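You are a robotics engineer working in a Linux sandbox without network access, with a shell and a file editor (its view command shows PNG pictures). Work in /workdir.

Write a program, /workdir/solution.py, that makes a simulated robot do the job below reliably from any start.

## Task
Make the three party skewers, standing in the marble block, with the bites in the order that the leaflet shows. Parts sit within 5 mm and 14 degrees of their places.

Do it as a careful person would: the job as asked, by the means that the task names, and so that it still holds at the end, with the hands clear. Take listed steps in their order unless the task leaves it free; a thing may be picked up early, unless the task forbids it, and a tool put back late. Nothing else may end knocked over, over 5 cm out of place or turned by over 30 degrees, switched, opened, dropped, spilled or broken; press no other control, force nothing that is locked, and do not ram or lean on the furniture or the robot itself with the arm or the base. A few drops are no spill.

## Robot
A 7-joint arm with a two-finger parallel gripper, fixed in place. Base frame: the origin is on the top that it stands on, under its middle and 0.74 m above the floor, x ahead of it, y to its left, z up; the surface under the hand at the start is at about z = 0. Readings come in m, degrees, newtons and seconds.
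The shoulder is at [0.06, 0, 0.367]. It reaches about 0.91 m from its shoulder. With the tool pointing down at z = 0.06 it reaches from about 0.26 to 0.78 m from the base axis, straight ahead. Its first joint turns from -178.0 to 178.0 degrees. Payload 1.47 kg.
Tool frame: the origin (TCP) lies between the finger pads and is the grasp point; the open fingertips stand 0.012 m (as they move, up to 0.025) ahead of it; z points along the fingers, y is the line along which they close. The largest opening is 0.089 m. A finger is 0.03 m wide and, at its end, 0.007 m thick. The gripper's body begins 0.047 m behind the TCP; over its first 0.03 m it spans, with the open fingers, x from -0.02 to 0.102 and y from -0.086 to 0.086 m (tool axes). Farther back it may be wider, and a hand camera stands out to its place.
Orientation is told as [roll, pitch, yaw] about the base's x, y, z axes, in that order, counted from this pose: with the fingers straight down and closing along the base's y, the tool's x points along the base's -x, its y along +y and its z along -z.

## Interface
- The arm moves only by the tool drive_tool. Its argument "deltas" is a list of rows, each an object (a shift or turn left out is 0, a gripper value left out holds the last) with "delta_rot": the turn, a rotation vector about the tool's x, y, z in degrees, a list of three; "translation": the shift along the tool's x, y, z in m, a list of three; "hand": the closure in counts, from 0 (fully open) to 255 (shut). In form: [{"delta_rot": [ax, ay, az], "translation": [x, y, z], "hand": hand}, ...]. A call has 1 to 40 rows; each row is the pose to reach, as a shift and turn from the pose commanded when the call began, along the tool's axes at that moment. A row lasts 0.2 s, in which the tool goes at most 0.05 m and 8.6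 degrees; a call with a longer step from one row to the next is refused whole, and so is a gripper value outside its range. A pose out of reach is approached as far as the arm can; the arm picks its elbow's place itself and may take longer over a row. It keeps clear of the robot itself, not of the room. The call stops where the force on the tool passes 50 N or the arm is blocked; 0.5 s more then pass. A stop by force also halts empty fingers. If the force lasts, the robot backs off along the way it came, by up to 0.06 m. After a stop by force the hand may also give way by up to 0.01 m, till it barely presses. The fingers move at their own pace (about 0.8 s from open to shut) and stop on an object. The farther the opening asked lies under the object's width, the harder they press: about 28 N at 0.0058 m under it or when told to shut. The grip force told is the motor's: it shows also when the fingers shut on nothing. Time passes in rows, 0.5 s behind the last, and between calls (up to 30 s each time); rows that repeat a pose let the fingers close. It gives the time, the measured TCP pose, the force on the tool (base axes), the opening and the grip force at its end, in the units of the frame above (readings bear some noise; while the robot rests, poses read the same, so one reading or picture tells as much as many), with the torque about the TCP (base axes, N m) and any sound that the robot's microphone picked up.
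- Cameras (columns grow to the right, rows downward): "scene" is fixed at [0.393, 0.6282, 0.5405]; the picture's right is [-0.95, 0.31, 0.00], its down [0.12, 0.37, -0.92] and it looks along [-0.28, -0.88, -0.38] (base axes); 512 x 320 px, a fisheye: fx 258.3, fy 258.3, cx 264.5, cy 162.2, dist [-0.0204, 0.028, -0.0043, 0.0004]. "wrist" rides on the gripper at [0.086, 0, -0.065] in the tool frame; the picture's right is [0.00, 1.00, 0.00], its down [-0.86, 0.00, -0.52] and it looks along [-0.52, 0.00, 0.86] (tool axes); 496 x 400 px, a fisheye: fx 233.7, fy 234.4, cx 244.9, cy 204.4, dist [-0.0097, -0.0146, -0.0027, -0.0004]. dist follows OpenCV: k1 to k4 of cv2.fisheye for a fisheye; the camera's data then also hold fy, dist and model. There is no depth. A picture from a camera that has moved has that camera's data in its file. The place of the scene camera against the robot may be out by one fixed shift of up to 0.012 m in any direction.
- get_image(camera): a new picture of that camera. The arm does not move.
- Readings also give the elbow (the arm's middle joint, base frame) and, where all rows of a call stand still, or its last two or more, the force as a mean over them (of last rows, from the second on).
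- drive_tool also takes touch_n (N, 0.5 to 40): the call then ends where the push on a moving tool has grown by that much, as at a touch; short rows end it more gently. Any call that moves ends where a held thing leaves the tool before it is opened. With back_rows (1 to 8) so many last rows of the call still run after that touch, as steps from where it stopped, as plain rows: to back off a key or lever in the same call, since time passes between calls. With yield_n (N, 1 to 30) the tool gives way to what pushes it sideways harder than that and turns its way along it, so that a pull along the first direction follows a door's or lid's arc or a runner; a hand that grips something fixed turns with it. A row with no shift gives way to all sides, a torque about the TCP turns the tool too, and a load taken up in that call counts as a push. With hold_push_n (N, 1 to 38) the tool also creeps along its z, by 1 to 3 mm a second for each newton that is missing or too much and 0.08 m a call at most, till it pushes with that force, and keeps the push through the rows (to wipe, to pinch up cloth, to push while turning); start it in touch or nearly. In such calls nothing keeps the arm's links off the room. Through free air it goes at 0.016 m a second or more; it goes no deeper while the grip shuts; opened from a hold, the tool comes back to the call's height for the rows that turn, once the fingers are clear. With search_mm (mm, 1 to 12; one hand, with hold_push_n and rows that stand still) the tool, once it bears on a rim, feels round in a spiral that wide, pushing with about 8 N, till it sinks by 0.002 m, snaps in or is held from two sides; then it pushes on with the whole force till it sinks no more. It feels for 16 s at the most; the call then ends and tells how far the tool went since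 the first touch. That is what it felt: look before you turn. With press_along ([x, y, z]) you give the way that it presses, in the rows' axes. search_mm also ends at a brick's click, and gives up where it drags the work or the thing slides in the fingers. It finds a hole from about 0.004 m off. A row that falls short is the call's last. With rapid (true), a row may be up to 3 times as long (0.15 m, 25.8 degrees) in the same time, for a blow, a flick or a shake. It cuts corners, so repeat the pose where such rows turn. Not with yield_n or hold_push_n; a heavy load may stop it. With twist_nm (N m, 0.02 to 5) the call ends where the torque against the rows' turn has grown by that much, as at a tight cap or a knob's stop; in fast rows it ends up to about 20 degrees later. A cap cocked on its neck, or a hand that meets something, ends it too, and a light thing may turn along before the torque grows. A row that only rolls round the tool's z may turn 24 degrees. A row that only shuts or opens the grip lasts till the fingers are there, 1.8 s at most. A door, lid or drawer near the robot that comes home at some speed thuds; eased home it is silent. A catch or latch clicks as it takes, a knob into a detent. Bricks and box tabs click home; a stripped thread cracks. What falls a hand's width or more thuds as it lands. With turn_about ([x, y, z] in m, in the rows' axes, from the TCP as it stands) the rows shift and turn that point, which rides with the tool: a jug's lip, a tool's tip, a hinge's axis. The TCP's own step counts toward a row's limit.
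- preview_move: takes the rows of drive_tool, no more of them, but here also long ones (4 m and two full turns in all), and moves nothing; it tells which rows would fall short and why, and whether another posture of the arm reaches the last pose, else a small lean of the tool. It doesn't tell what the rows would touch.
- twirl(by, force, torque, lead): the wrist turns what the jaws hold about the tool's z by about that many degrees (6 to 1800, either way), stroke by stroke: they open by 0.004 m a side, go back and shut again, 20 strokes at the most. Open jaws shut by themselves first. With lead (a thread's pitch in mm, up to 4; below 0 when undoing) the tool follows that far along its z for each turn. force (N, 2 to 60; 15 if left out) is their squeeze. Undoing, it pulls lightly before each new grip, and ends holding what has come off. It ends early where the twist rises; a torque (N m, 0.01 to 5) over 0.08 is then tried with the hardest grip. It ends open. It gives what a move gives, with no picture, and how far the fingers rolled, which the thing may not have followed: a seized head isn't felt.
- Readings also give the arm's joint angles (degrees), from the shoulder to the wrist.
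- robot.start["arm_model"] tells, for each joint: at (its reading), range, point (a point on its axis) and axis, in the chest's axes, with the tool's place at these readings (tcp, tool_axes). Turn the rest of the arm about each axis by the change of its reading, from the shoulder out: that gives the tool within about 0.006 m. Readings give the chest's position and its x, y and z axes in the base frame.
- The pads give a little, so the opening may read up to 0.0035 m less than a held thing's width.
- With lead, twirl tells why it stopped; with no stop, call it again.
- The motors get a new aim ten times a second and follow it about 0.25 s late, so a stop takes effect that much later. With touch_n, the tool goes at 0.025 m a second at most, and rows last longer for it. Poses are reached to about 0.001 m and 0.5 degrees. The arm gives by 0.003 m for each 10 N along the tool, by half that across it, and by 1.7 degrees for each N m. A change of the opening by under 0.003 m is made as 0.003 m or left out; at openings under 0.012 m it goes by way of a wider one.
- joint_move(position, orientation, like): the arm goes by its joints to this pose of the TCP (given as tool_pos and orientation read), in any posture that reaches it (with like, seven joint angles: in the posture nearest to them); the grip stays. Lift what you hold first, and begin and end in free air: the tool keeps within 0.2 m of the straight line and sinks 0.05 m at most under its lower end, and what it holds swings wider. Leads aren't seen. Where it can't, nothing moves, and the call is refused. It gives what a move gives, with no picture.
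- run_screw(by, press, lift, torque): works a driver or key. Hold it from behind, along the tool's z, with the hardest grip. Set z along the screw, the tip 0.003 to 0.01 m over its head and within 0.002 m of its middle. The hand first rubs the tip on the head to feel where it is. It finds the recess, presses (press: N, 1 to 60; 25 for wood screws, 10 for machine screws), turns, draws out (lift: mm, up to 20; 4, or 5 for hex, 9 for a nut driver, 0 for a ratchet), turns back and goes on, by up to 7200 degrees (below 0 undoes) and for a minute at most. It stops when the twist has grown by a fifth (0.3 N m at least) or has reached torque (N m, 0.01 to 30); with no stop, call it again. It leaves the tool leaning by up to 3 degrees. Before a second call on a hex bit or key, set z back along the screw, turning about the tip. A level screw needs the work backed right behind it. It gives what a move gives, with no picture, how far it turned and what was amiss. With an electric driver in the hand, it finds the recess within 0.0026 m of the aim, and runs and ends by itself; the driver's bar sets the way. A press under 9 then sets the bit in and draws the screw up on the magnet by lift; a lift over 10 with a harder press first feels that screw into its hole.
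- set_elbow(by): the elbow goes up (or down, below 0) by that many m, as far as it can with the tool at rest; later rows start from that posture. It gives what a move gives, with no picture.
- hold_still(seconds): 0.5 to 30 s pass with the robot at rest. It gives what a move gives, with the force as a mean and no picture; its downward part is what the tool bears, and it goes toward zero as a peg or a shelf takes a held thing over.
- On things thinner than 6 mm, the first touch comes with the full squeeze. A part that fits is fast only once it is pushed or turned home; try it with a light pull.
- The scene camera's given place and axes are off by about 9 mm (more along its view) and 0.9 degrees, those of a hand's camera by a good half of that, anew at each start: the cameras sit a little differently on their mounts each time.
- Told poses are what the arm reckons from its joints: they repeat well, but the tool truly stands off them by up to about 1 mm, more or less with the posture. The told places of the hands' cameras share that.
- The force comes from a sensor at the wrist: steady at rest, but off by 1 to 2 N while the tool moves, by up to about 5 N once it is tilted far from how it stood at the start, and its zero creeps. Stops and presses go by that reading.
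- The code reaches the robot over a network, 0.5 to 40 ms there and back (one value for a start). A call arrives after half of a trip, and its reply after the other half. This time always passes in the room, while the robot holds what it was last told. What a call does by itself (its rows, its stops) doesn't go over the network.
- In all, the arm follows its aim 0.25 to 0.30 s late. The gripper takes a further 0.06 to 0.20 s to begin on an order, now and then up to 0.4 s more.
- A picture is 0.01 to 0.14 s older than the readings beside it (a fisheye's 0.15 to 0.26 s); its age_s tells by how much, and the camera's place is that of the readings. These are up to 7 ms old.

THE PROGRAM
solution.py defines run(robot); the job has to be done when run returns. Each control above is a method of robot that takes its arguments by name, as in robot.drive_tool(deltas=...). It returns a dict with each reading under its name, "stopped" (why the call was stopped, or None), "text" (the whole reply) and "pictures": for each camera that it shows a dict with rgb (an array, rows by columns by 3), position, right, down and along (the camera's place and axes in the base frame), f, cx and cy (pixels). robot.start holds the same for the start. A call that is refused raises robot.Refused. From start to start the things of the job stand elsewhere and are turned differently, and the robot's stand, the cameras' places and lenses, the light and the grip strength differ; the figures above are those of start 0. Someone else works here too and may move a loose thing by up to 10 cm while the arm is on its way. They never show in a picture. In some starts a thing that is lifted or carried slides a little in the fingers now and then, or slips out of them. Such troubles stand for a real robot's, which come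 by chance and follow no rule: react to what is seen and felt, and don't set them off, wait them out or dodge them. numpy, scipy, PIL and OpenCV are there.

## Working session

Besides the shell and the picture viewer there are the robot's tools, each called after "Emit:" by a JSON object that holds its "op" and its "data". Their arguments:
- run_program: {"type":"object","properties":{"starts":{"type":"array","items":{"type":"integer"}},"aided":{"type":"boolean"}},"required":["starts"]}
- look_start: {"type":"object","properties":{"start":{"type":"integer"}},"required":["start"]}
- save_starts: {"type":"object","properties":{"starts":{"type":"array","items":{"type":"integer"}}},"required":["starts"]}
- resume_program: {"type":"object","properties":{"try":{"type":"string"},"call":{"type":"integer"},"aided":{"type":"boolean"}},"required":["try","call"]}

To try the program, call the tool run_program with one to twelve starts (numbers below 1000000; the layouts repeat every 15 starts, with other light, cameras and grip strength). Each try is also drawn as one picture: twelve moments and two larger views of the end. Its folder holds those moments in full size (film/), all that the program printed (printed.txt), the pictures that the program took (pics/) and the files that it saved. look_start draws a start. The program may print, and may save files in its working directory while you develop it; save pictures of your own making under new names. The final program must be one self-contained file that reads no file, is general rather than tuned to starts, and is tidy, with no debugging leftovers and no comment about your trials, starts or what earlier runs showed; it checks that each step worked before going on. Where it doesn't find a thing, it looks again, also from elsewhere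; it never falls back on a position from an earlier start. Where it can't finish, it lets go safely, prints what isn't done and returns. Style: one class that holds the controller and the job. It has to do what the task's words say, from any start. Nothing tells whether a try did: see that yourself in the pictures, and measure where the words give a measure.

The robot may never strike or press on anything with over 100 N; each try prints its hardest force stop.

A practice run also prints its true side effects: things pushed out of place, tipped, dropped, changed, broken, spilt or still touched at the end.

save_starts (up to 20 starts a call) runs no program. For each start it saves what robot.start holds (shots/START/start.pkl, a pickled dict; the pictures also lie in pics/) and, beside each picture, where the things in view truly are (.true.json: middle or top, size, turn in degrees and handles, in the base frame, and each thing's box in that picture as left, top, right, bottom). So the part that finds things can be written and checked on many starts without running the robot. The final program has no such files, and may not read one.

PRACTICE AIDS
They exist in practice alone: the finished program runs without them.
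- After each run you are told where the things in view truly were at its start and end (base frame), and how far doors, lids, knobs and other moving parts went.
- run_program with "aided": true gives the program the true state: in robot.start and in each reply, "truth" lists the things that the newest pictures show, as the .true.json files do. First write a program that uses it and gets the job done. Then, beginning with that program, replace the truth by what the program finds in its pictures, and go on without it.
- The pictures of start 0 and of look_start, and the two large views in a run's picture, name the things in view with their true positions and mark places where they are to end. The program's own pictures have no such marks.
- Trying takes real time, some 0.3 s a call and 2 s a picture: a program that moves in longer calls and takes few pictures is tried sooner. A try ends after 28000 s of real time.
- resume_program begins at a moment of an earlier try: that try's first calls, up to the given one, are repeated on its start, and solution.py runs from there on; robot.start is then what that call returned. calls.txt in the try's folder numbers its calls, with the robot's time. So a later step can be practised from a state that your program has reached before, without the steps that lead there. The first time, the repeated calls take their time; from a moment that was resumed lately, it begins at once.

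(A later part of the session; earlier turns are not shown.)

```bash
cd /workdir/dev && cat p2.py
```

```text
class Setback(Exception):
    """A step did not work out; the job looks again and takes it up anew."""


class SkewerMaker:
    def __init__(self, robot):
        self.robot = robot
        model, chest = robot.start["arm_model"], np.array(robot.start["chest position"])
        self.joint_axes = np.array(model["axis"]) / length(model["axis"])[:, None]
        self.joint_points = np.array(model["point"]) + chest
        self.joint_zero, self.joint_range = np.array(model["at"]), np.array(model["range"])
        self.zero_tcp = np.array(model["tcp"]) + chest
        self.zero_axes = Rotation.from_matrix(np.array(model["tool_axes"]).T).as_matrix()
        self.shoulder = self.joint_points[0]
        self.read(robot.start)
        self.aim, self.aim_axes = self.tcp, self.axes
        self.random, self.attempt = np.random.default_rng(0), 0
        self.mount, self.white, self.veins, self.recipe = np.zeros(6), None, None, None
        self.block = self.leaflet = self.holder = self.held = self.last_contact = self.let_go_at = None
        self.trays, self.loose, self.keep_out, self.ruled_out = [], [], [], []
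        self.skewers = [[], [], []]

    # The room

    def hole(self, slot):
        return self.block.centre + self.block.frame[:, 0] * HOLE_PITCH * (slot - 1)

    def stack_top(self, slot):
        return HOLE_FLOOR + GUARD_TOP + sum(SIZES[kind][1] for kind in self.skewers[slot][1:])

    def seat(self, kind, slot):
        """Where the middle of the next thing for a slot is to end."""
        return self.hole(slot) + UP * ((HOLE_FLOOR if kind == "pick" else self.stack_top(slot)) + SIZES[kind][1] / 2)

    def sockets(self):
        """Where the foot of a pick is that stands in the holder or in a free hole of the block."""
        found = [self.holder.centre + self.holder.frame[:, 0] * HOLDER_PITCH * socket + UP * TRAY_FLOOR for socket in (-1, 0, 1)]
        return np.array(found + [self.hole(slot) + UP * HOLE_FLOOR for slot in range(3) if not self.skewers[slot]])

    def floors(self):
        """Boxes whose tops things can lie on, the highest first."""
        parts = [(self.block, BLOCK_HALF, BLOCK_TOP), (self.holder, HOLDER_HALF, HOLDER_TOP)]
        parts += [(tray, TRAY_HALF, TRAY_FLOOR) for tray in self.trays]
        return [box(part.centre * FLAT, half * FLAT + UP * top, part.frame) for part, half, top in parts if part]

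    def rims(self):
        return [box(tray.centre + tray.frame @ (side * way * (TRAY_HALF - 0.004)), TRAY_HALF * (1 - way) + 0.004 * way + UP * TRAY_RIM, tray.frame)
                for tray in self.trays for way in (AHEAD, LEFT) for side in (1, -1)]

    def fixtures(self):
        """Boxes round the robot's stand, the leaflet, the walls and the shelf; an unplaced shelf may be on any side."""
        found = [box([0, 0.0345, 0.085], [0.138, 0.173, 0.017]), box([0, 0.02, 0.035], [0.12, 0.14, 0.04]),
                 box([-0.105, 0.167, 0.5], [0.035, 0.035, 0.5]), box(self.shoulder * [1, 1, 0.7], [0.058, 0.058, 0.18])]
        if self.leaflet:
            foot, flat = self.leaflet.centre, self.leaflet.frame
            slope = flat @ turn(AHEAD, LEAFLET_SLOPE)
            found += [box(foot + slope @ [0, 0.155, -0.029], [0.213, 0.155, 0.03], slope),
                      box(foot + flat @ [0, 0.15, 0.1], [0.22, 0.06, 0.1], flat),
                      box(foot + flat @ [0, 1.19, 0], [3, 1, 2], flat),
                      box(foot + flat @ [1.66, 0, 0], [1, 3, 2], flat),
                      box(foot + flat @ [0, 0.85, 1.2], [3, 1, 0.5], flat)]
        else:
            found += [box(compass(side) * 1.25 + UP * 1.2, [1, 3, 0.5], turn(UP, side)) for side in range(0, 360, 90)]
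        return found

    def skewer_boxes(self, skip=None):
        return [box(self.hole(slot), [half, half, top], self.block.frame)
                for slot in range(3) if self.skewers[slot] and slot is not skip
                for half, top in ((0.004, PICK_TIP), (0.015, self.stack_top(slot)))]

    def obstacles(self, skip=None):
        """Boxes round all that stands in the room but `skip`, a thing or a slot."""
        found = self.fixtures() + self.rims() + self.keep_out + self.skewer_boxes(skip)
        found += [floor for floor in self.floors() if floor[1][2] > TRAY_FLOOR]
        return found + [bounds(thing) for thing in self.loose if thing is not skip]

    # Kinematics and planning

    def forward(self, joints):
        axes, shift = np.tile(np.eye(3), (len(joints), 1, 1)), np.zeros((len(joints), 3))
        points, pivots = [], []
        for j in range(7):
            points.append(axes @ self.joint_points[j] + shift)
            pivots.append(axes @ self.joint_axes[j])
            axes = axes @ turn(self.joint_axes[j], joints[:, j] - self.joint_zero[j])
            shift = points[-1] - axes @ self.joint_points[j]
        return axes @ self.zero_tcp + shift, axes @ self.zero_axes, np.stack(points, 1), np.stack(pivots, 1)

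    def inverse(self, tcp, axes, joints=None):
        """Joint angles for many poses at once, elbow up, and whether each pose is reached."""
        steps = 10
        if joints is None:
            bearing = heading_of(tcp - 0.25 * axes[:, :, 2] - self.shoulder)
            joints, steps = np.tile([0.0, 20, 0, 120, 0, 50, 0], (len(tcp), 1)), 24
            joints[:, 0] = bearing
            joints[:, 6] = wrap(bearing - heading_of(axes[:, :, 1]) - 90)
        for left in range(steps, 0, -1):
            now, now_axes, points, pivots = self.forward(joints)
            error = np.c_[tcp - now, 0.1 * np.cross(now_axes, axes, axis=1).sum(2)]
            effect = np.concatenate([np.cross(pivots, now[:, None] - points), 0.2 * pivots], 2)
            solve = effect @ np.linalg.inv(effect.swapaxes(1, 2) @ effect + 2e-5 * np.eye(6))
            change = -0.3 * (left > 10) * np.radians(joints) * (np.arange(7) == 2)
            change += np.einsum("nij,nj->ni", solve, error - np.einsum("nij,ni->nj", effect, change))
            change /= np.maximum(1, np.abs(change).max(1) / 0.3)[:, None]
            joints = np.clip(joints + np.degrees(change), *self.joint_range.T)
        return joints, length(error) < 3e-4

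    def clearance(self, joints, spheres, obstacles, fingers_low=False):
        """Least distance of the hand and forearm from the table and the obstacles, for many postures."""
        tcp, axes, points, _ = self.forward(joints)
        hand = tcp[:, None] + spheres[..., :3] @ axes.swapaxes(1, 2)
        forearm = np.linspace(points[:, 3], points[:, 4], 4, axis=1)
        gaps = []
        for centres, radii in ((hand, spheres[..., 3]), (forearm, np.array([0.05, 0.055, 0.055, 0.05]))):
            over_table = np.where(fingers_low & (radii < 0.012), 1.0, centres[..., 2] - TRAY_RIM)
            gaps.append((np.minimum(over_table, distance_from(obstacles, centres)) - radii).min(1))
        return np.minimum(*gaps)

    def rate(self, tcp, axes, rise, spheres, skip=None):
        """Cost (infinite if unfit) and upper posture of straight strokes that end at the given poses."""
        upper, reached = self.inverse(tcp + rise, axes)
        cost, joints, obstacles = np.where(reached, 0.0, np.inf), upper.copy(), self.obstacles(skip)
        spheres = np.broadcast_to(spheres, (len(tcp), *spheres.shape[-2:]))
        for part in (1, 0.8, 0.6, 0.4, 0.2, 0) if np.any(rise) else (0,):
            alive = np.isfinite(cost)
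            if not alive.any():
                break
            joints[alive], reached = self.inverse((tcp + rise * part)[alive], axes[alive], joints[alive])
            posture = joints[alive]
            margin = np.minimum(posture - self.joint_range[:, 0], self.joint_range[:, 1] - posture).min(1)
            gap = self.clearance(posture, spheres[alive], obstacles, fingers_low=np.any(rise))
            strain = (np.maximum(25 - margin, 0) / 10) ** 2 + (np.maximum(0.025 - gap, 0) / 0.01) ** 2
            strain += (posture[:, 4] / 80) ** 2 + (posture[:, 2] / 20) ** 2 + (np.maximum(55 - posture[:, 3], 0) / 20) ** 2
            strain += 8 * (gap < 0.003)
            possible = reached & (margin > 6) & (posture[:, 3] > 25) & (gap > (0.0015 if np.any(rise) else 0.015))
            cost[alive] = np.maximum(cost[alive], np.where(possible, strain, np.inf))
        return cost + max(self.attempt - 1, 0) * self.random.uniform(0, 2, len(cost)), upper

    def plan_place(self, kind, slot, grip, tilt):
        """Best attitude and posture for bringing a held thing down at a slot, and how low it can be led."""
        swings = np.arange(0, 360, 90 if kind == "cheddar" else 15)
        axes = self.block.frame @ attitude(swings, tilt)
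        low, height = self.seat(kind, slot)[2], SIZES[kind][1]
        if kind != "pick" and abs(grip[0] + (grip[2] - PALM) * np.tan(np.radians(tilt))) < 0.03:
            low = max(low, PICK_TIP - (grip[2] - PALM - 0.006) / np.cos(np.radians(tilt)))
        top = (BLOCK_TOP if kind == "pick" else PICK_TIP) + 0.024 + height / 2
        for low in np.linspace(low, low if kind == "pick" else max(low, PICK_TIP - height), 3):
            cost, joints = self.rate(self.hole(slot) + UP * low - axes @ grip, axes, UP * (top - low),
                                     hand_spheres(SIZES[kind][0] + 0.012), slot)
            if cost.min() < 12:
                break
        cost += np.abs(wrap(swings - 90, 180)) / 20
        best = cost.argmin()
        return Record(cost=cost[best], axes=axes[best], joints=joints[best], low=low)

    @staticmethod
    def grasp(thing, axes, hold, floors):
        """A way of holding a thing, as deep as the table lets the fingers go, and what it costs (infinite if it slips).

        `grip` is the thing's middle in tool axes, `tilt` its lean in the hand, or None if it lies askew there.
        """
        kind, (tilt, twist), rise = thing.kind, seating(thing, axes), axes[2]
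        across = -0.007 * np.clip(rise[0] / 0.5, -1, 1) if hold.across is None else hold.across
        spot, by_handle = thing.centre + thing.frame[:, 2] * hold.along, hold.along < GUARD_TOP - PICK_LENGTH / 2
        dip = min(spot[2] - floor_height(floors, spot) - 0.0018, hold.dip)
        depth = max(FINGERTIP + (dip - FINGER_HALF_WIDTH * abs(rise[0]) - across * rise[0]) / rise[2], 0.015)
        width = np.ptp(shape(kind)[0][2 if by_handle else 0] @ thing.frame.T @ axes[:, 1])
        grasp = Record(axes=axes, grip=[across, 0, depth] - axes.T @ thing.frame[:, 2] * hold.along, opening=width + hold.play,
                       squeeze=SQUEEZES[kind], tilt=None, cost=DETOUR + 10)
        if by_handle and twist < 8:
            grasp.squeeze = HANDLE_WIDTH / 2
        elif twist < {"cheddar": 31, "pick": 8, "tomato": 8, "mozzarella": 8}.get(kind, 16):
            tilts = PICK_TILTS if kind == "pick" else BITE_TILTS
            grasp.tilt, grasp.cost = tilt, twist / 2 + np.interp(tilt, list(tilts), list(tilts.values()), DETOUR, DETOUR)
        elif twist > 59 and kind != "pick":
            grasp.squeeze = SIZES[kind][1] - 0.0028
        elif kind in ROUND:
            grasp.squeeze += width - SIZES[kind][0]
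        else:
            grasp.cost = np.inf
        if depth > FINGERTIP + 0.0005 and (kind != "pick" or dip < 0.004 or abs(rise[0]) * FINGER_HALF_WIDTH > dip + 0.003):
            grasp.cost = np.inf
        return grasp

    def plan_grasp(self, thing, slot):
        """The best way to take a thing, or None; one that does not lead straight to the slot counts as a detour."""
        best, places, floors = Record(cost=np.inf), {}, self.floors()
        headings = heading_of(thing.frame[:, 1]) + np.arange(0, 360, 15)
        for hold, lean in product(PICK_HOLDS if thing.kind == "pick" else BITE_HOLDS, GRASP_LEANS):
            grasps = [self.grasp(thing, axes, hold, floors) for axes in attitude(headings, lean) if hold.cost + 2 < best.cost]
            grasps = [grasp for grasp in grasps if grasp.cost + hold.cost + 2 < best.cost]
            if not grasps:
                continue
            axes = np.array([grasp.axes for grasp in grasps])
            tcp = np.array([thing.centre - grasp.axes @ grasp.grip for grasp in grasps])
            hands = np.array([hand_spheres(grasp.opening) for grasp in grasps])
            strains, postures = self.rate(tcp, axes, -0.06 * axes[:, :, 2], hands, thing)
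            for grasp, strain, joints in zip(grasps, strains, postures):
                if np.isfinite(strain) and grasp.cost < DETOUR:
                    key = (grasp.tilt, hold.across, hold.along)
                    place = places[key] = places.get(key) or self.plan_place(thing.kind, slot, grasp.grip, grasp.tilt)
                    grasp.cost += min(place.cost + np.abs(joints - place.joints).max() / 150, DETOUR)
                if grasp.cost + strain + hold.cost < best.cost:
                    best = altered(grasp, cost=grasp.cost + strain + hold.cost, joints=joints, rise=-0.06 * grasp.axes[:, 2])
        return best if np.isfinite(best.cost) else None

    def plan_set_down(self):
        """Where and how to put the held thing down in the open, on a tray and upright if that can be done, or None."""
        held = self.held
        spots = [patch(tray.centre, tray.frame, (0.06, 0.09), 0.03) for tray in self.trays]
        spots.append(patch(self.block.centre - 0.11 * self.leaflet.frame[:, 1], self.leaflet.frame, (0.09, 0.03), 0.03))
        spots = np.vstack([spot.reshape(-1, 3) for spot in spots])
        spots[:, 2] = floor_height(self.floors(), spots)
        space = distance_from(self.obstacles(), spots + UP * 0.01)
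        awkward = np.abs(length((spots - self.shoulder) * FLAT) - 0.42) * 20 + 200 * np.maximum(0.055 - space, 0) + 3 * (spots[:, 2] == 0)
        spots, headings = spots[awkward.argsort()[:8]], np.arange(0, 360, 15)
        poses = [turn(UP, headings) @ held.taken_with]
        if held.tilt is not None and held.kind != "pick":
            poses = [attitude(headings, lean) for lean in np.clip(held.tilt, [-50, -38], [50, 38])] + poses
        for axes in poses:
            frame, fingers = axes[0] @ held.in_hand, hand_spheres(self.opening)
            height = max(-(np.vstack(shape(held.kind)[0]) @ frame[2]).min(),
                         0.001 - ((fingers[:, :3] - held.grip) @ axes[0, 2] - fingers[:, 3]).min())
            centres, axes = np.repeat(spots + UP * height, len(axes), 0), np.tile(axes, (len(spots), 1, 1))
            cost, joints = self.rate(centres - axes @ held.grip, axes, UP * 0.06, hand_spheres(self.opening + 0.014))
            outward = (axes @ held.in_hand[:, 2] * (centres - self.shoulder) * FLAT).sum(1)
            best = (cost + 10 * outward + np.arange(len(cost)) / 100).argmin()
            if cost[best] < 15:
                return Record(centre=centres[best], axes=axes[best], joints=joints[best])
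        return None

    def load_spheres(self):
        """Spheres round the hand and what it holds, in tool axes."""
        spheres, held = hand_spheres(self.opening), self.held
        if held is None:
            return spheres
        if held.kind == "pick":
            return np.vstack([spheres, [(*(held.grip + held.in_hand[:, 2] * h), 0.009) for h in np.arange(-0.061, 0.07, 0.015)]])
        return np.vstack([spheres, [*held.grip, SIZES[held.kind][0] / 2]])

    def route(self, goal):
        """Postures that lead to `goal` through free air, or None."""
        spheres, obstacles = self.load_spheres(), self.obstacles()
        ends = np.array([self.joints, goal])
        tcp, axes, _, _ = self.forward(ends)
        end_gaps = self.clearance(ends, spheres, obstacles)
        stops = [ends[0], ends[1]]
        for end in (0, 1):
            comfort = self.shoulder * FLAT + compass(heading_of(tcp[end] - self.shoulder)) * 0.38 + UP * tcp[end, 2]
            places = np.array([(1 - pull) * tcp[end] + pull * comfort + UP * min(lift, HIGHEST - tcp[end, 2])
                               for lift, pull in ((0.05, 0), (0.1, 0), (0.16, 0), (0.03, 0.3), (0.1, 0.3), (0.16, 0.5), (0.25, 1))])
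            joints, reached = self.inverse(places, np.tile(axes[end], (len(places), 1, 1)), np.tile(ends[end], (len(places), 1)))
            stops += list(joints[reached])
        between = np.linspace(*ends, 5)[1:-1]
        places, poses, _, _ = self.forward(between)
        joints, reached = self.inverse(places * FLAT + np.linspace(*tcp, 5)[1:-1] * UP, poses, between)
        stops += list(joints[reached])
        middle = ends.mean(0) * [1, 0, 0, 0, 0, 0, 1]
        stops += [middle + [0, lean, 0, bend, 0, 180 + lean - bend, 0] for lean, bend in ((5, 140), (-10, 130), (-5, 115))]
        stops = np.array(stops)
        effort = np.abs(stops[:, None] - stops).max(2) + 20
        checked = set()
        while True:
            way = self.cheapest(effort)
            legs = [leg for leg in zip(way, way[1:]) if leg not in checked] if way else []
            if not legs:
                return way and list(stops[way[1:]])
            for a, b in legs:
                path = np.linspace(stops[a], stops[b], int(np.abs(stops[b] - stops[a]).max() / 1.5) + 2)
                places = self.forward(path)[0]
                wanted = np.min([gap - 0.002 + 0.1 * length(places - end) for gap, end in zip(end_gaps, tcp)], 0)
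                gaps = self.clearance(path, spheres, obstacles)
                lack = (np.minimum(wanted, 0.025) - gaps).max()
                unfit = lack > 0.012 or gaps.min() < min(0.006, end_gaps.min() - 0.002)
                effort[a, b] += np.inf if unfit else 2e4 * max(lack, 0)
                checked.add((a, b))

    @staticmethod
    def cheapest(effort):
        """The cheapest chain of stops from stop 0 to stop 1."""
        _, before = dijkstra(effort, indices=0, return_predecessors=True)
        way = [1]
        while before[way[0]] >= 0:
            way.insert(0, before[way[0]])
        return way if way[0] == 0 else None

    # Motion

    def read(self, reply):
        self.stopped = reply.get("stopped")
        self.tcp = np.array(reply["tool_pos"])
        self.axes = Rotation.from_euler("xyz", reply["orientation"], degrees=True).as_matrix() @ TOOL_DOWN
        self.joints = np.array(reply["joint angles"])
        self.opening, self.grip_force = reply["grip_width"], reply["gripper_force"]

    def release(self):
        """Note that the held thing leaves the hand here."""
        self.last_contact = self.let_go_at = self.tcp + self.axes @ self.held.grip
        self.held, self.ruled_out = None, []

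    def feel_grip(self):
        """Raise a setback if the fingers have closed to where the held thing should keep them from."""
        held = self.held
        if held and (self.opening < 0.002 or self.opening < held.squeeze + 0.0007 and self.grip_force < 1):
            self.release()
            if held.kind == "pick":
                self.keep_out = [box(self.last_contact * FLAT, [0.08, 0.08, BLOCK_TOP + PICK_LENGTH])]
            raise Setback(f"the {held.kind} is not in the fingers")

    def false_alarm(self):
        """Whether the last move was stopped for a lost load that is still there."""
        if not self.stopped or "left the tool" not in self.stopped:
            return False
        self.aim, self.aim_axes = self.tcp, self.axes
        self.read(self.robot.hold_still(seconds=1.0))
        self.feel_grip()
        return True

    def drive(self, tcp, axes=None, step=0.02, **stops):
        """Move along a straight line and tell whether the end was reached."""
        axes = self.aim_axes if axes is None else axes
        for _ in range(4):
            shift = self.aim_axes.T @ (tcp - self.aim)
            spin = Rotation.from_matrix(self.aim_axes.T @ axes).as_rotvec(degrees=True)
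            count = int(np.clip(np.ceil(max(length(shift) / step, length(spin) / 6)), 1, 39))
            rows = [{"translation": (shift * k / count).tolist(), "delta_rot": (spin * k / count).tolist()}
                    for k in range(1, count + 1)]
            self.read(self.robot.drive_tool(deltas=rows + rows[-1:], **stops))
            if not self.false_alarm():
                break
        arrived = not self.stopped and length(self.tcp - tcp) < 0.004
        part = 1 if arrived else np.clip((self.tcp - self.aim) @ (tcp - self.aim) / (shift @ shift + 1e-12), 0, 1)
        self.aim = self.aim + part * (tcp - self.aim)
        self.aim_axes = self.aim_axes @ Rotation.from_rotvec(part * spin, degrees=True).as_matrix()
        if length(self.aim - self.tcp) > 0.004:
            self.aim, self.aim_axes = self.tcp, self.axes
        self.feel_grip()
        return arrived

    def set_opening(self, width):
        counts = int(np.clip(round(255 * (1 - width / FULL_OPENING)), 0, 255))
        self.read(self.robot.drive_tool(deltas=[{"hand": counts}]))

    def swing(self, joints):
        """One leg by the joints; a leg that the robot refuses is done in shorter parts."""
        (tcp,), (axes,), _, _ = self.forward(joints[None])
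        orientation = Rotation.from_matrix(axes @ TOOL_DOWN).as_euler("xyz", degrees=True)
        try:
            for _ in range(4):
                self.read(self.robot.joint_move(position=tcp.tolist(), orientation=orientation.tolist(), like=joints.tolist()))
                if not self.false_alarm():
                    break
        except self.robot.Refused:
            if np.abs(joints - self.joints).max() > 30:
                self.swing((self.joints + joints) / 2)
                self.swing(joints)
            elif not self.drive(tcp, axes):
                raise Setback("the arm does not get there")
            return
        if self.stopped or length(self.tcp - tcp) > 0.01:
            self.aim, self.aim_axes = self.tcp, self.axes
            raise Setback(self.stopped or "the arm fell short")
        self.aim, self.aim_axes = tcp, axes
        self.feel_grip()

    def travel(self, goal):
        """Go to a posture round all that is known to stand in the way."""
        stops = self.route(goal)
        if not stops:
            raise Setback("there is no free way")
        for joints in stops:
            self.swing(joints)
```

```bash
cd /workdir/dev && cat p3.py
```

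```text
    # Looking

    def view_of(self, picture):
        spheres = hand_spheres(self.opening)
        spheres = spheres[spheres[:, 0] < 0.04]
        return make_view(picture, self.mount, np.c_[self.tcp + spheres[:, :3] @ self.axes.T, spheres[:, 3]])

    def look(self):
        self.read(self.robot.hold_still(seconds=0.5))
        self.feel_grip()
        return self.view_of(self.robot.get_image(camera="wrist")["pictures"]["wrist"])

    def look_at(self, point, distance, headings, tilts, lowest=0.0):
        """A picture of a point from the handiest of the given sides, or None if the arm reaches none."""
        headings, ranks, scales = np.array(list(product(headings, range(len(tilts)), (1, 1.3)))).T
        axes = attitude(headings, np.take(tilts, np.int32(ranks)))
        tcp = point - axes @ CAMERA_IN_TOOL - axes @ CAMERA_SIGHT * distance * scales[:, None]
        tcp[:, 2] = np.clip(tcp[:, 2], lowest, HIGHEST)
        cost, joints = self.rate(tcp, axes, np.zeros(3), self.load_spheres())
        screens = [screen for screen in self.fixtures() + self.floors() + self.skewer_boxes() if distance_from([screen], point) > 0.005]
        hidden = distance_from(screens, np.linspace(point, tcp + axes @ CAMERA_IN_TOOL, 50)[2:]).min(0) < 0.005
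        cost += np.abs(joints - self.joints).max(1) / 100 + ranks + 20 * (scales - 1) + 6 * hidden
        for best in cost.argsort()[:4]:
            if np.isfinite(cost[best]) and self.route(joints[best]):
                self.travel(joints[best])
                return self.look()
        return None

    def look_round(self, point, distance, sides, tilts, lowest=0.0):
        """Pictures of a point from those of the sides that the arm reaches."""
        views = [self.look_at(point, distance, side + np.array([0, -15, 15, -30, 30]), tilts, lowest) for side in sides]
        return [view for view in views if view]

    def block_heading(self):
        return heading_of(self.block.frame[:, 0])

    def set_block(self, block):
        """Note the block's place, its first hole on the left as the leaflet shows it."""
        about_face = self.leaflet and block.frame[:, 0] @ self.leaflet.frame[:, 0] < 0
        self.block = Record(kind="block", centre=block.centre * FLAT, frame=block.frame @ turn(UP, 180 if about_face else 0))

    def find_kit(self):
        """Find the block and both trays, turning round on the spot if need be; the leaflet stands behind them."""
        view, spot, trays = self.look(), self.aim * FLAT + UP * SURVEY_HEIGHT, []
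        self.drive(spot)
        for swing in (0, 120, 240, 60, 180, 300):
            if swing:
                view = self.look_at(spot * FLAT, 0.4, heading_of(-self.axes[:, 1]) + swing + np.array([0, -20, 20]), (10,), SURVEY_HEIGHT) or view
            block = find_block(view, view.eye + 0.3 * view.axes[:, 2], 0.4)
            if block.support < 0.3:
                continue
            self.set_block(block)
            sides = self.block_heading() + swing + np.array([90, -90, 75, -75, 105, -105])
            view = self.look_at(self.block.centre, 0.4, sides, (20, 10), SURVEY_HEIGHT - 0.01) or view
            block = find_block(view, block.centre, 0.3)
            if block.support < 0.45:
                continue
            for tray in find_trays(view, block):
                trays = [tray] + [other for other in trays if length(other.centre - tray.centre) > 0.25][:1]
            if len(trays) == 2:
                middle, row = (trays[0].centre + trays[1].centre) / 2, trays[1].centre - trays[0].centre
                frame = turn(UP, heading_of(row * np.sign(np.cross(row, middle)[2])))
                self.leaflet = Record(kind="leaflet", centre=middle + frame @ [0, 0.175, 0.003], frame=frame)
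                self.trays, self.white = trays, np.mean([tray.colour for tray in trays], 0)
                self.keep_out = [box(tray.centre, TRAY_HALF + UP * PICK_TIP, tray.frame) for tray in trays]
                self.set_block(block)
                return view
        raise Setback("the block and the trays are not in sight")

    def calibrate(self, overview):
        """Learn how the camera sits on the hand by viewing the block from several sides."""
        views, sightings = [], []
        for side, tilt, distance in ((None, 0, 0), (270, 0, 0.2), (270, 35, 0.17), (180, 15, 0.2), (90, 0, 0.2), (90, -25, 0.2), (0, 15, 0.2)):
            view = overview if side is None else self.look_at(
                self.block.centre + UP * BLOCK_TOP, distance, self.block_heading() + side + np.array([0, -20, 20, -35, 35]), (tilt, tilt + 12))
            block = view and find_block(view, self.block.centre, 0.12)
            if block and block.support > 0.45:
                self.set_block(block)
                views.append(view)
                sightings.append(Record(kind="block", centre=block.centre, frame=self.block.frame))
        if len(views) < 4:
            raise Setback("the block is not seen from enough sides")
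        rough, _, _ = solve_mount(views, sightings)
        views = [mounted(view, rough) for view in views]
        sightings = [fit([view], fit([view], Record(kind="block", centre=block.centre * FLAT, frame=block.frame), on_table(0.015, 2)),
                         on_table(0.002, 1, 0.003)) for view, block in zip(views, sightings)]
        fine, block, misses = solve_mount(views, sightings)
        if np.sum(misses < 0.8) < max(4, len(views) - 1):
            raise Setback("the views of the block disagree")
        self.mount = self.mount + rough + fine
        self.set_block(block)
        self.veins = np.median([veins_of(mounted(view, fine), self.block) for view in views], 0)
        return mounted(overview, rough + fine)

    def read_leaflet(self, overview):
        views, costs = [overview], 0
        for side, distance in ((-90, 0.22), (-70, 0.19), (-110, 0.19), (-90, 0.28)):
            panel = self.leaflet.centre + self.leaflet.frame @ turn(AHEAD, LEAFLET_SLOPE) @ [0.05, 0.075, 0]
            view = self.look_at(panel, distance, heading_of(self.leaflet.frame[:, 0]) + side + np.array([0, -15, 15, -30, 30]), (-20, -10))
            if view is None:
                continue
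            views.append(view)
            leaflet = max((fit(views, altered(self.leaflet, centre=self.leaflet.centre + self.leaflet.frame[:, 0] * shift),
                               on_table(0.03, 7)) for shift in (-0.03, 0, 0.03)), key=lambda sheet: sheet.support)
            leaflet = fit(views, leaflet, on_table(0.01, 2, 0.004))
            seen = read_recipe(view, leaflet) if leaflet.support > 0.55 else None
            if seen is not None:
                self.leaflet, costs = leaflet, costs + seen
                recipe, lead = best_recipe(costs)
                if recipe and lead > 0.025:
                    return recipe
        raise Setback("the leaflet cannot be read")

    def resting(self, view, spot, kind, frame):
        """A bite where the line of sight through a spot first meets something to rest on."""
        height = SIZES[kind][1 if frame[2, 2] > 0.5 else 0] / 2
        for floor in self.floors() + [box([0, 0, 0], [9, 9, 0])]:
            top = floor[1][2]
            centre = view.eye + (spot - view.eye) * (top + height - view.eye[2]) / (spot - view.eye)[2]
            if distance_from([floor], centre * FLAT) <= 0:
                return Record(kind=kind, centre=centre, frame=frame)

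    def identify(self, view, spot):
        """The bite, upright or else lying, that fits a spot in a picture best, or None."""
        misfits, guesses = colour_misfit(view, spot, self.white), []
        kinds = [kind for kind in misfits if misfits[kind] < min(5, min(misfits.values()) + 2.5)]
        solids = [floor for floor in self.floors() if floor[1][2] > TRAY_FLOOR]
        for lean, kind in product((0, 90), kinds):
            if lean and any(bite.likeness > 0.6 for bite in guesses):
                break
            yaws = (0, 45, 90, 135) if lean else (0, 30, 60) if kind == "cheddar" else (0,)
            for yaw in yaws:
                bite = self.resting(view, spot, kind, turn(UP, yaw) @ turn(LEFT, lean))
                bite = fit([view], bite, on_table(0.008, 25 if len(yaws) > 1 else 0))
                bite.likeness = bite.support - 0.05 * colour_misfit(view, bite.centre + UP * 0.005, self.white)[kind] - lean / 1500
                bite.likeness -= 0.12 * (floor_height(solids, bite.centre) > 0)
                if distance_from(solids, bite.centre) > 0.005:
                    guesses.append(bite)
        return max(guesses, key=lambda bite: bite.likeness, default=None)

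    def note_bites(self, view, reach=0.25):
        """Note the loose bites that a picture shows clearly, and return those that it shows doubtfully, the best first."""
        screens = self.fixtures() + self.skewer_boxes() + [bounds(thing) for thing in self.loose if thing.kind == "pick"]
        doubtful = []
        for spot in find_spots(view, reach):
            bite = self.identify(view, spot) if distance_from(screens, np.linspace(spot, view.eye, 80)).min() > 0 else None
            if bite is None or any(length((bite.centre - place) * FLAT) < 0.015 for place in self.ruled_out):
                continue
            known = [thing for thing in self.loose if length((bite.centre - thing.centre) * FLAT) < 0.018]
            if known:
                if known[0].kind not in (bite.kind, "pick") and bite.likeness > known[0].likeness:
                    vars(known[0]).update(vars(bite))
            elif bite.likeness > 0.45 and upright(bite):
                self.loose.append(bite)
            elif bite.likeness > 0.2:
                doubtful.append(bite)
        return sorted(doubtful, key=lambda bite: -bite.likeness)

    def note_picks(self, view):
        for foot in self.sockets()[:3]:
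            pick = Record(kind="pick", centre=foot + UP * PICK_LENGTH / 2, frame=np.eye(3), likeness=1.0)
            pick = fit([view], pick, on_table(0.006))
            if pick.support > 0.31 and all(length(pick.centre - known.centre) > 0.018 for known in self.loose):
                self.loose.append(pick)

    def stray_pick(self, views, around, earlier=()):
        """The likeliest pick round a place; of the known ones only `earlier` counts."""
        screens = self.fixtures() + self.rims() + self.skewer_boxes()
        screens += [bounds(thing) for thing in self.loose if all(thing is not pick for pick in earlier)]
        screens += [box(self.holder.centre, HOLDER_HALF + [0.01, 0.006, 0.04], self.holder.frame)]
        return find_pick(views, around, self.white, self.floors(), self.sockets(), screens, earlier)

    def look_at_holder(self):
        across = heading_of(self.holder.frame[:, 1]) + np.array([0, 180, -25, 25, 155, 205])
        return self.look_at(self.holder.centre + UP * 0.04, 0.25, across, (5, -10, 15), PICK_TIP + 0.047)

    def take_stock(self):
        """Find the holder and all that lies on the trays."""
        views = [self.look_at(tray.centre, 0.32, ALL_SIDES, (20, 30, 10), PICK_TIP + 0.05) for tray in self.trays]
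        if None in views:
            raise Setback("a tray cannot be viewed")
        self.trays = [fit([view], fit([view], tray, on_table(0.03, 4)), on_table(0.005, 1)) for view, tray in zip(views, self.trays)]
        holder = find_holder(views, self.trays)
        if holder.support < 0.4:
            raise Setback("the picks' holder is not in sight")
        self.holder, self.loose, self.ruled_out = holder, [], []
        view = self.look_at_holder()
        if view:
            self.holder = fit(views + [view], holder, on_table(0.005, 2))
            self.note_picks(view)
        for view in views:
            self.note_bites(view)
        if self.lacking("pick") <= 0:
            self.keep_out = []
        for kind in ["pick", *COLOURS]:
            self.search(kind)

    def survey(self):
        overview = self.calibrate(self.find_kit())
        self.recipe = self.read_leaflet(overview)
        self.take_stock()

    def lacking(self, kind):
        """How many things of a kind are neither on a skewer nor known to lie somewhere."""
        known = sum(self.skewers, []) + [thing.kind for thing in self.loose]
        return (3 if kind == "pick" else 2) - known.count(kind)

    def sightings(self, kind, place):
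        """Look at a place, note what is clear to see there, and return what might be a thing of a kind."""
        if kind == "pick":
            views = self.look_round(place + UP * 0.03, 0.3, heading_of(self.shoulder - place) + np.array([-60, 60, 180]), (-5, 5), 0.225)
            pick = views and self.stray_pick(views, place)
            return [pick] if pick and pick.likeness > 0.18 else []
        near = self.attempt % 2 == 0 and self.attempt > 1
        view = self.look_at(place, 0.24 if near else 0.32, ALL_SIDES, (20, 30, 10, 0, 45, -15), 0 if near else PICK_TIP + 0.05)
        return [bite for bite in self.note_bites(view) if bite.kind == kind][:2] if view else []

    def search(self, kind):
        """Look over the table for what is lacking of a kind, outward from where it was last."""
        if self.lacking(kind) <= 0:
            return
        self.set_opening(FULL_OPENING - 0.02)
        view = self.look_at_holder() if kind == "pick" else None
        if view:
            self.note_picks(view)
        for thing in sorted(self.loose, key=lambda thing: thing.likeness):
            if self.lacking(thing.kind) < 0:
                self.inspect(thing)
        last = self.block.centre if self.last_contact is None else self.last_contact * FLAT
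        places = [self.leaflet.centre * FLAT + self.leaflet.frame @ [right, back, 0] + self.random.uniform(-0.05, 0.05, 3) * FLAT
                  for right in (-0.52, -0.27, 0, 0.27, 0.5) for back in (-0.42, -0.25, -0.08, 0.1)]
        places = [place for place in places if distance_from(self.fixtures(), place + UP * 0.05) > 0.01]
        for place in [last] + sorted(places, key=lambda place: length(place - last)):
            if self.lacking(kind) <= 0:
                break
            for thing in self.sightings(kind, place):
                if self.lacking(kind) > 0:
                    self.loose.append(thing)
                    if self.inspect(thing) is None:
                        self.ruled_out.append(thing.centre)
        self.keep_out = []

    def inspect(self, thing):
        """Measure a thing from close by and return the pictures; forget it and return None if it is not there."""
        if thing.kind == "pick":
            views, found = self.inspect_pick(thing)
        else:
            views, found = self.inspect_bite(thing)
        if found is None or any(other is not thing and length(other.centre - found.centre) < 0.01 for other in self.loose):
            self.forget(thing)
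            return None
        vars(thing).update(vars(found))
        return views

    def inspect_pick(self, pick):
        if upright(pick) and length((pick.centre - self.sockets()[:3]) * FLAT).min() < 0.008:
            view = self.look_at_holder()
            found = fit([view], pick, on_table(0.006)) if view else pick
            return [view] if view else [], found if found.support > 0.27 else None
        sides = heading_of(pick.frame[:, 1]) + np.arange(0, 360, 90)
        views = self.look_round(pick.centre, 0.22, sides, (-10, 0, 10, 25, 40), 0.2 * upright(pick))
        found = self.stray_pick(views, pick.centre, [pick]) if len(views) > 1 else pick
        return views, found if found.likeness > 0.25 and found.support > 0.33 else None

    def inspect_bite(self, bite):
        """A bite that does not show its bore from above is viewed from all round."""
        view = self.look_at(bite.centre, 0.2, ALL_SIDES, (25, 15, 35, 0, 50, -15))
        if view is None:
            return [], bite if bite.likeness > 0.45 else None
        self.note_bites(view, 0.12)
        found = self.identify(view, bite.centre)
        if found is None or found.likeness < 0.2:
            return [view], None
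        if upright(found) and found.likeness > 0.4 and bore_shade([view], found, UP[None])[0] > 0.3:
            return [view], found
        self.set_opening(FULL_OPENING - 0.02)
        views = [view] + self.look_round(found.centre, 0.18, heading_of(found.frame[:, 0]) + np.arange(0, 360, 90), (-25, -15, -5, 5))
        found = find_attitude(views, found)
        if abs(found.frame[2, 2]) > 0.96:
            found = fit(views, self.resting(view, found.centre, found.kind, turn(UP, heading_of(found.frame[:, 1]))), on_table(0.003, 30))
        return views, found if found.support > (0.3 if bore_shade(views, found, found.frame[None, :, 2])[0] > 0.25 else 0.45) else None

    def find_block_again(self):
        """Find the block from above after it has been moved, and measure it from two sides."""
        self.keep_out = [box(self.block.centre, BLOCK_HALF + [0.1, 0.1, PICK_TIP], self.block.frame)]
        self.drive(self.aim * FLAT + UP * max(self.aim[2], 0.31 if self.held and self.held.kind == "pick" else 0.23))
        view = self.look_at(self.block.centre, 0.36, ALL_SIDES, (20, 10), self.aim[2])
        block = view and match_block(view, self.block, self.veins, 0.13, 46)
        if not block or block.likeness < 0.2:
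            raise Setback("the block is not in sight")
        self.set_block(block)
        self.keep_out = []
        views = [self.look_at(self.block.centre + UP * BLOCK_TOP, 0.25, self.block_heading() + side + np.array([0, -20, 20]), (0, 10, 20))
                 for side in (90, -90)]
        self.set_block(fit([view] + [view for view in views if view], self.block, on_table(0.003, 1.5)))

    def block_stays(self, view):
        """Whether a picture shows the block where it is thought to be."""
        return length(match_block(view, self.block, self.veins, 0.04, 0).centre - self.block.centre) < 0.0035

    def sees_in_place(self, kind, slot):
        """Look at a skewer from the side, and tell whether the next thing for it is on its seat."""
        for sides in ([90, -90, 60, -60, 120, -120], [60, -60, 45, -45], [120, -120, 135, -135], ALL_SIDES):
            self.keep_out.append(box(self.hole(slot), [0.015, 0.015, PICK_TIP], self.block.frame))
            view = self.look_at(self.hole(slot) + UP * 0.07, 0.22, self.block_heading() + np.array(sides), (-15, -5, 5))
            self.keep_out.pop()
            if view and not self.block_stays(view):
                self.find_block_again()
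            elif view:
                thing = Record(kind=kind, centre=self.seat(kind, slot), frame=self.block.frame)
                thing = fit([view], thing, on_table(0.003, 20 if kind == "cheddar" else 0, 0.003))
                if thing.support > (0.31 if kind == "pick" else 0.42):
                    return True
        return False

    # Handling

    def forget(self, thing):
        self.loose = [other for other in self.loose if other is not thing]

    def confirm(self, thing, views, reach):
        """Measure a thing anew; if the newest picture does not show it, it has to be searched for."""
        found = fit(views, thing, leeway_of(thing, reach))
        if fit(views[-1:], found, on_table(0.0015)).support < (0.2 if thing.kind == "pick" else 0.31):
            self.forget(thing)
            self.last_contact = thing.centre
            raise Setback(f"the {thing.kind} is not where it was")
        thing.centre, thing.frame = found.centre, found.frame if upright(thing) else leaning(found.frame[:, 2])

    def take(self, kind, slot):
        self.search(kind)
        thing = min((thing for thing in self.loose if thing.kind == kind), default=None,
                    key=lambda thing: length(thing.centre - self.block.centre) + 0.1 * max(self.attempt - 2, 0) * self.random.random())
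        if thing is None:
            raise Setback(f"no {kind} is in sight")
        views = self.inspect(thing)
        if views is None or thing.kind != kind:
            self.last_contact = thing.centre
            raise Setback(f"the {kind} is not where it was")
        plan = self.plan_grasp(thing, slot)
        if plan is None:
            self.forget(thing)
            self.ruled_out.append(thing.centre)
            raise Setback(f"the {kind} cannot be reached")
        self.set_opening(plan.opening)
        self.travel(plan.joints)
        views.append(self.look())
        facing = heading_of(thing.frame[:, 1])
        self.confirm(thing, views, 0.004)
        axes = turn(UP, heading_of(thing.frame[:, 1]) - facing) @ plan.axes
        goal = thing.centre - axes @ plan.grip
        if not upright(thing):
            self.drive(goal + plan.rise, axes)
        if not self.drive(goal, axes, step=0.006, touch_n=4):
            if length(self.tcp - goal) > 0.003:
                self.drive(goal + plan.rise)
                raise Setback(f"the fingers touched something on the way to the {kind}")
            self.drive(self.aim + UP * 0.001)
        try:
            self.confirm(thing, views + [self.look()], 0.002)
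            self.set_opening(plan.squeeze)
            self.forget(thing)
            tilt = plan.tilt if plan.tilt is None or upright(thing) else seating(thing, axes)[0]
            self.held = altered(thing, grip=self.axes.T @ (thing.centre - self.tcp) * [1, 0, 1], squeeze=plan.squeeze, tilt=tilt,
                                in_hand=axes.T @ thing.frame if tilt is None else attitude(0, tilt).T, taken_with=axes)
            self.feel_grip()
        except Setback:
            self.set_opening(plan.opening)
            self.drive(goal + plan.rise)
            raise
        self.drive(self.aim + (UP * 0.04 if kind == "pick" and upright(thing) else plan.rise), step=0.012)

    def set_down(self):
        """Put the held thing down where it can be taken afresh, and let go."""
        held, plan = self.held, self.plan_set_down()
        if plan is None:
            raise Setback(f"there is no room to put the {held.kind} down")
        self.travel(plan.joints)
        self.drive(plan.centre - plan.axes @ held.grip - UP * 0.003 * (held.kind == "pick"), step=0.005, touch_n=2)
        self.release()
        self.set_opening(self.opening + 0.014)
        self.drive(self.aim + UP * (0.1 if held.kind == "pick" else 0.06))
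        if held.kind == "pick":
            self.keep_out = [box(plan.centre * FLAT, [0.01, 0.01, PICK_TIP])]

    def check_load(self, view):
        """Measure how far the held thing has slid up or down in the fingers."""
        held, sideways = self.held, np.r_[0.001 * self.axes[:, 1], 0, 0, 0]
        held.centre, held.frame = self.tcp + self.axes @ held.grip, self.axes @ held.in_hand
        for slide in (0.009, 0.025):
            found = fit([view], held, [np.r_[UP * slide, 0, 0, 0], sideways], pull=0.03)
            if found.support > (0.22 if held.kind == "pick" else 0.3):
                return found.centre[2] - held.centre[2]
        return 0.0

    def place(self, slot):
        """Stand the held pick in its hole or thread the held bite, feeling for the way in, and let go."""
        held, kind = self.held, self.held.kind
        for _ in range(3):
            plan = held.tilt is not None and self.plan_place(kind, slot, held.grip, held.tilt)
            if not plan or not np.isfinite(plan.cost):
                raise Setback(f"the {kind} has to be taken another way")
            self.travel(plan.joints)
            view = self.look()
            if self.block_stays(view):
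                break
            self.find_block_again()
        else:
            raise Setback("the block is not where it should be")
        held.grip = held.grip + plan.axes.T @ UP * self.check_load(view)
        entry = (BLOCK_TOP if kind == "pick" else PICK_TIP) + SIZES[kind][1] / 2
        over = self.hole(slot) - plan.axes @ held.grip
        ways = np.array([np.cross(plan.axes[:, 1], UP), plan.axes[:, 1]]) * (0.0014 if kind == "pick" else 0.0026)
        for probe in PROBES:
            spot = over + probe @ ways
            self.drive(spot + UP * (entry + 0.008))
            self.drive(spot + UP * (plan.low - (0.005 if kind == "pick" else 0)), step=0.005, touch_n=3)
            depth = entry - (self.tcp - over)[2]
            if depth > 0.013:
                break
            self.drive(spot + UP * (entry + 0.008))
        else:
            raise Setback(f"the {kind} does not go in")
        view = self.look()
        if not self.block_stays(view) or (kind != "pick" and self.check_load(view) > max(depth - 0.013, 0.008)):
            raise Setback(f"the {kind} is not seen to be in")
        self.release()
        self.set_opening(0.024 if kind == "pick" else SIZES[kind][0] + 0.012)
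        self.rise()

    def rise(self):
        """Go straight up till the fingers and their load are over the picks' tips, if they are near the block."""
        spheres = self.load_spheres()
        lack = PICK_TIP + 0.012 - (self.tcp[2] + spheres[:, :3] @ self.axes[2] - spheres[:, 3]).min()
        if self.held and self.held.kind == "pick":
            lack -= PICK_TIP - BLOCK_TOP - 0.012
        if lack > 0 and self.block and length((self.tcp - self.block.centre) * FLAT) < 0.13:
            self.drive(self.aim + UP * lack)

    # The job

    def tried(self, action, *arguments):
        """Whether an action went through without a setback."""
        try:
            action(*arguments)
        except (Setback, self.robot.Refused) as setback:
            print(f"Setback: {setback}")
            return False
        return True

    def advance(self, kind, slot):
        """Bring one thing to its place from whatever state the last attempt has left."""
        self.rise()
        if self.held:
            self.set_down()
        if self.let_go_at is None or length((self.let_go_at - self.hole(slot)) * FLAT) > 0.03:
            if self.attempt % 4 == 3:
                self.find_block_again()
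                self.take_stock()
            self.take(kind, slot)
            self.place(slot)
        seated = self.sees_in_place(kind, slot)
        self.let_go_at = None
        if not seated:
            raise Setback(f"the {kind} is not on its seat")
        self.skewers[slot].append(kind)
        self.last_contact, self.keep_out = None, []

    def empty_hand(self):
        """Be rid of a load that has no place to go; if it cannot be set down properly, lower it till it touches."""
        self.rise()
        if self.held and not self.tried(self.set_down) and self.held:
            self.drive(self.aim * FLAT + UP * FINGERTIP, step=0.005, touch_n=2)
            self.release()
            self.set_opening(self.opening + 0.014)
            self.drive(self.aim * FLAT + UP * 0.25)

    def persist(self, attempts, action, *arguments):
        for self.attempt in range(attempts):
            if self.tried(action, *arguments):
                return True
        return False

    def work(self):
        if not self.persist(4, self.survey):
            print("Not done: the things for the job were not found.")
            return
        orders = [("pick", *order) for order in self.recipe]
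        for layer, slot in product(range(5), range(3)):
            if len(self.skewers[slot]) == layer and not self.persist(ATTEMPTS, self.advance, orders[slot][layer], slot):
                self.persist(3, self.empty_hand)
        self.persist(3, self.look_at, self.block.centre, 0.4, ALL_SIDES, (20, 10), 0.3)
        for slot, order in enumerate(orders):
            missing = order[len(self.skewers[slot]):]
            print(f"Skewer {slot + 1}: " + (f"not done, it lacks {', '.join(missing)}" if missing else ", ".join(order[1:])))
```

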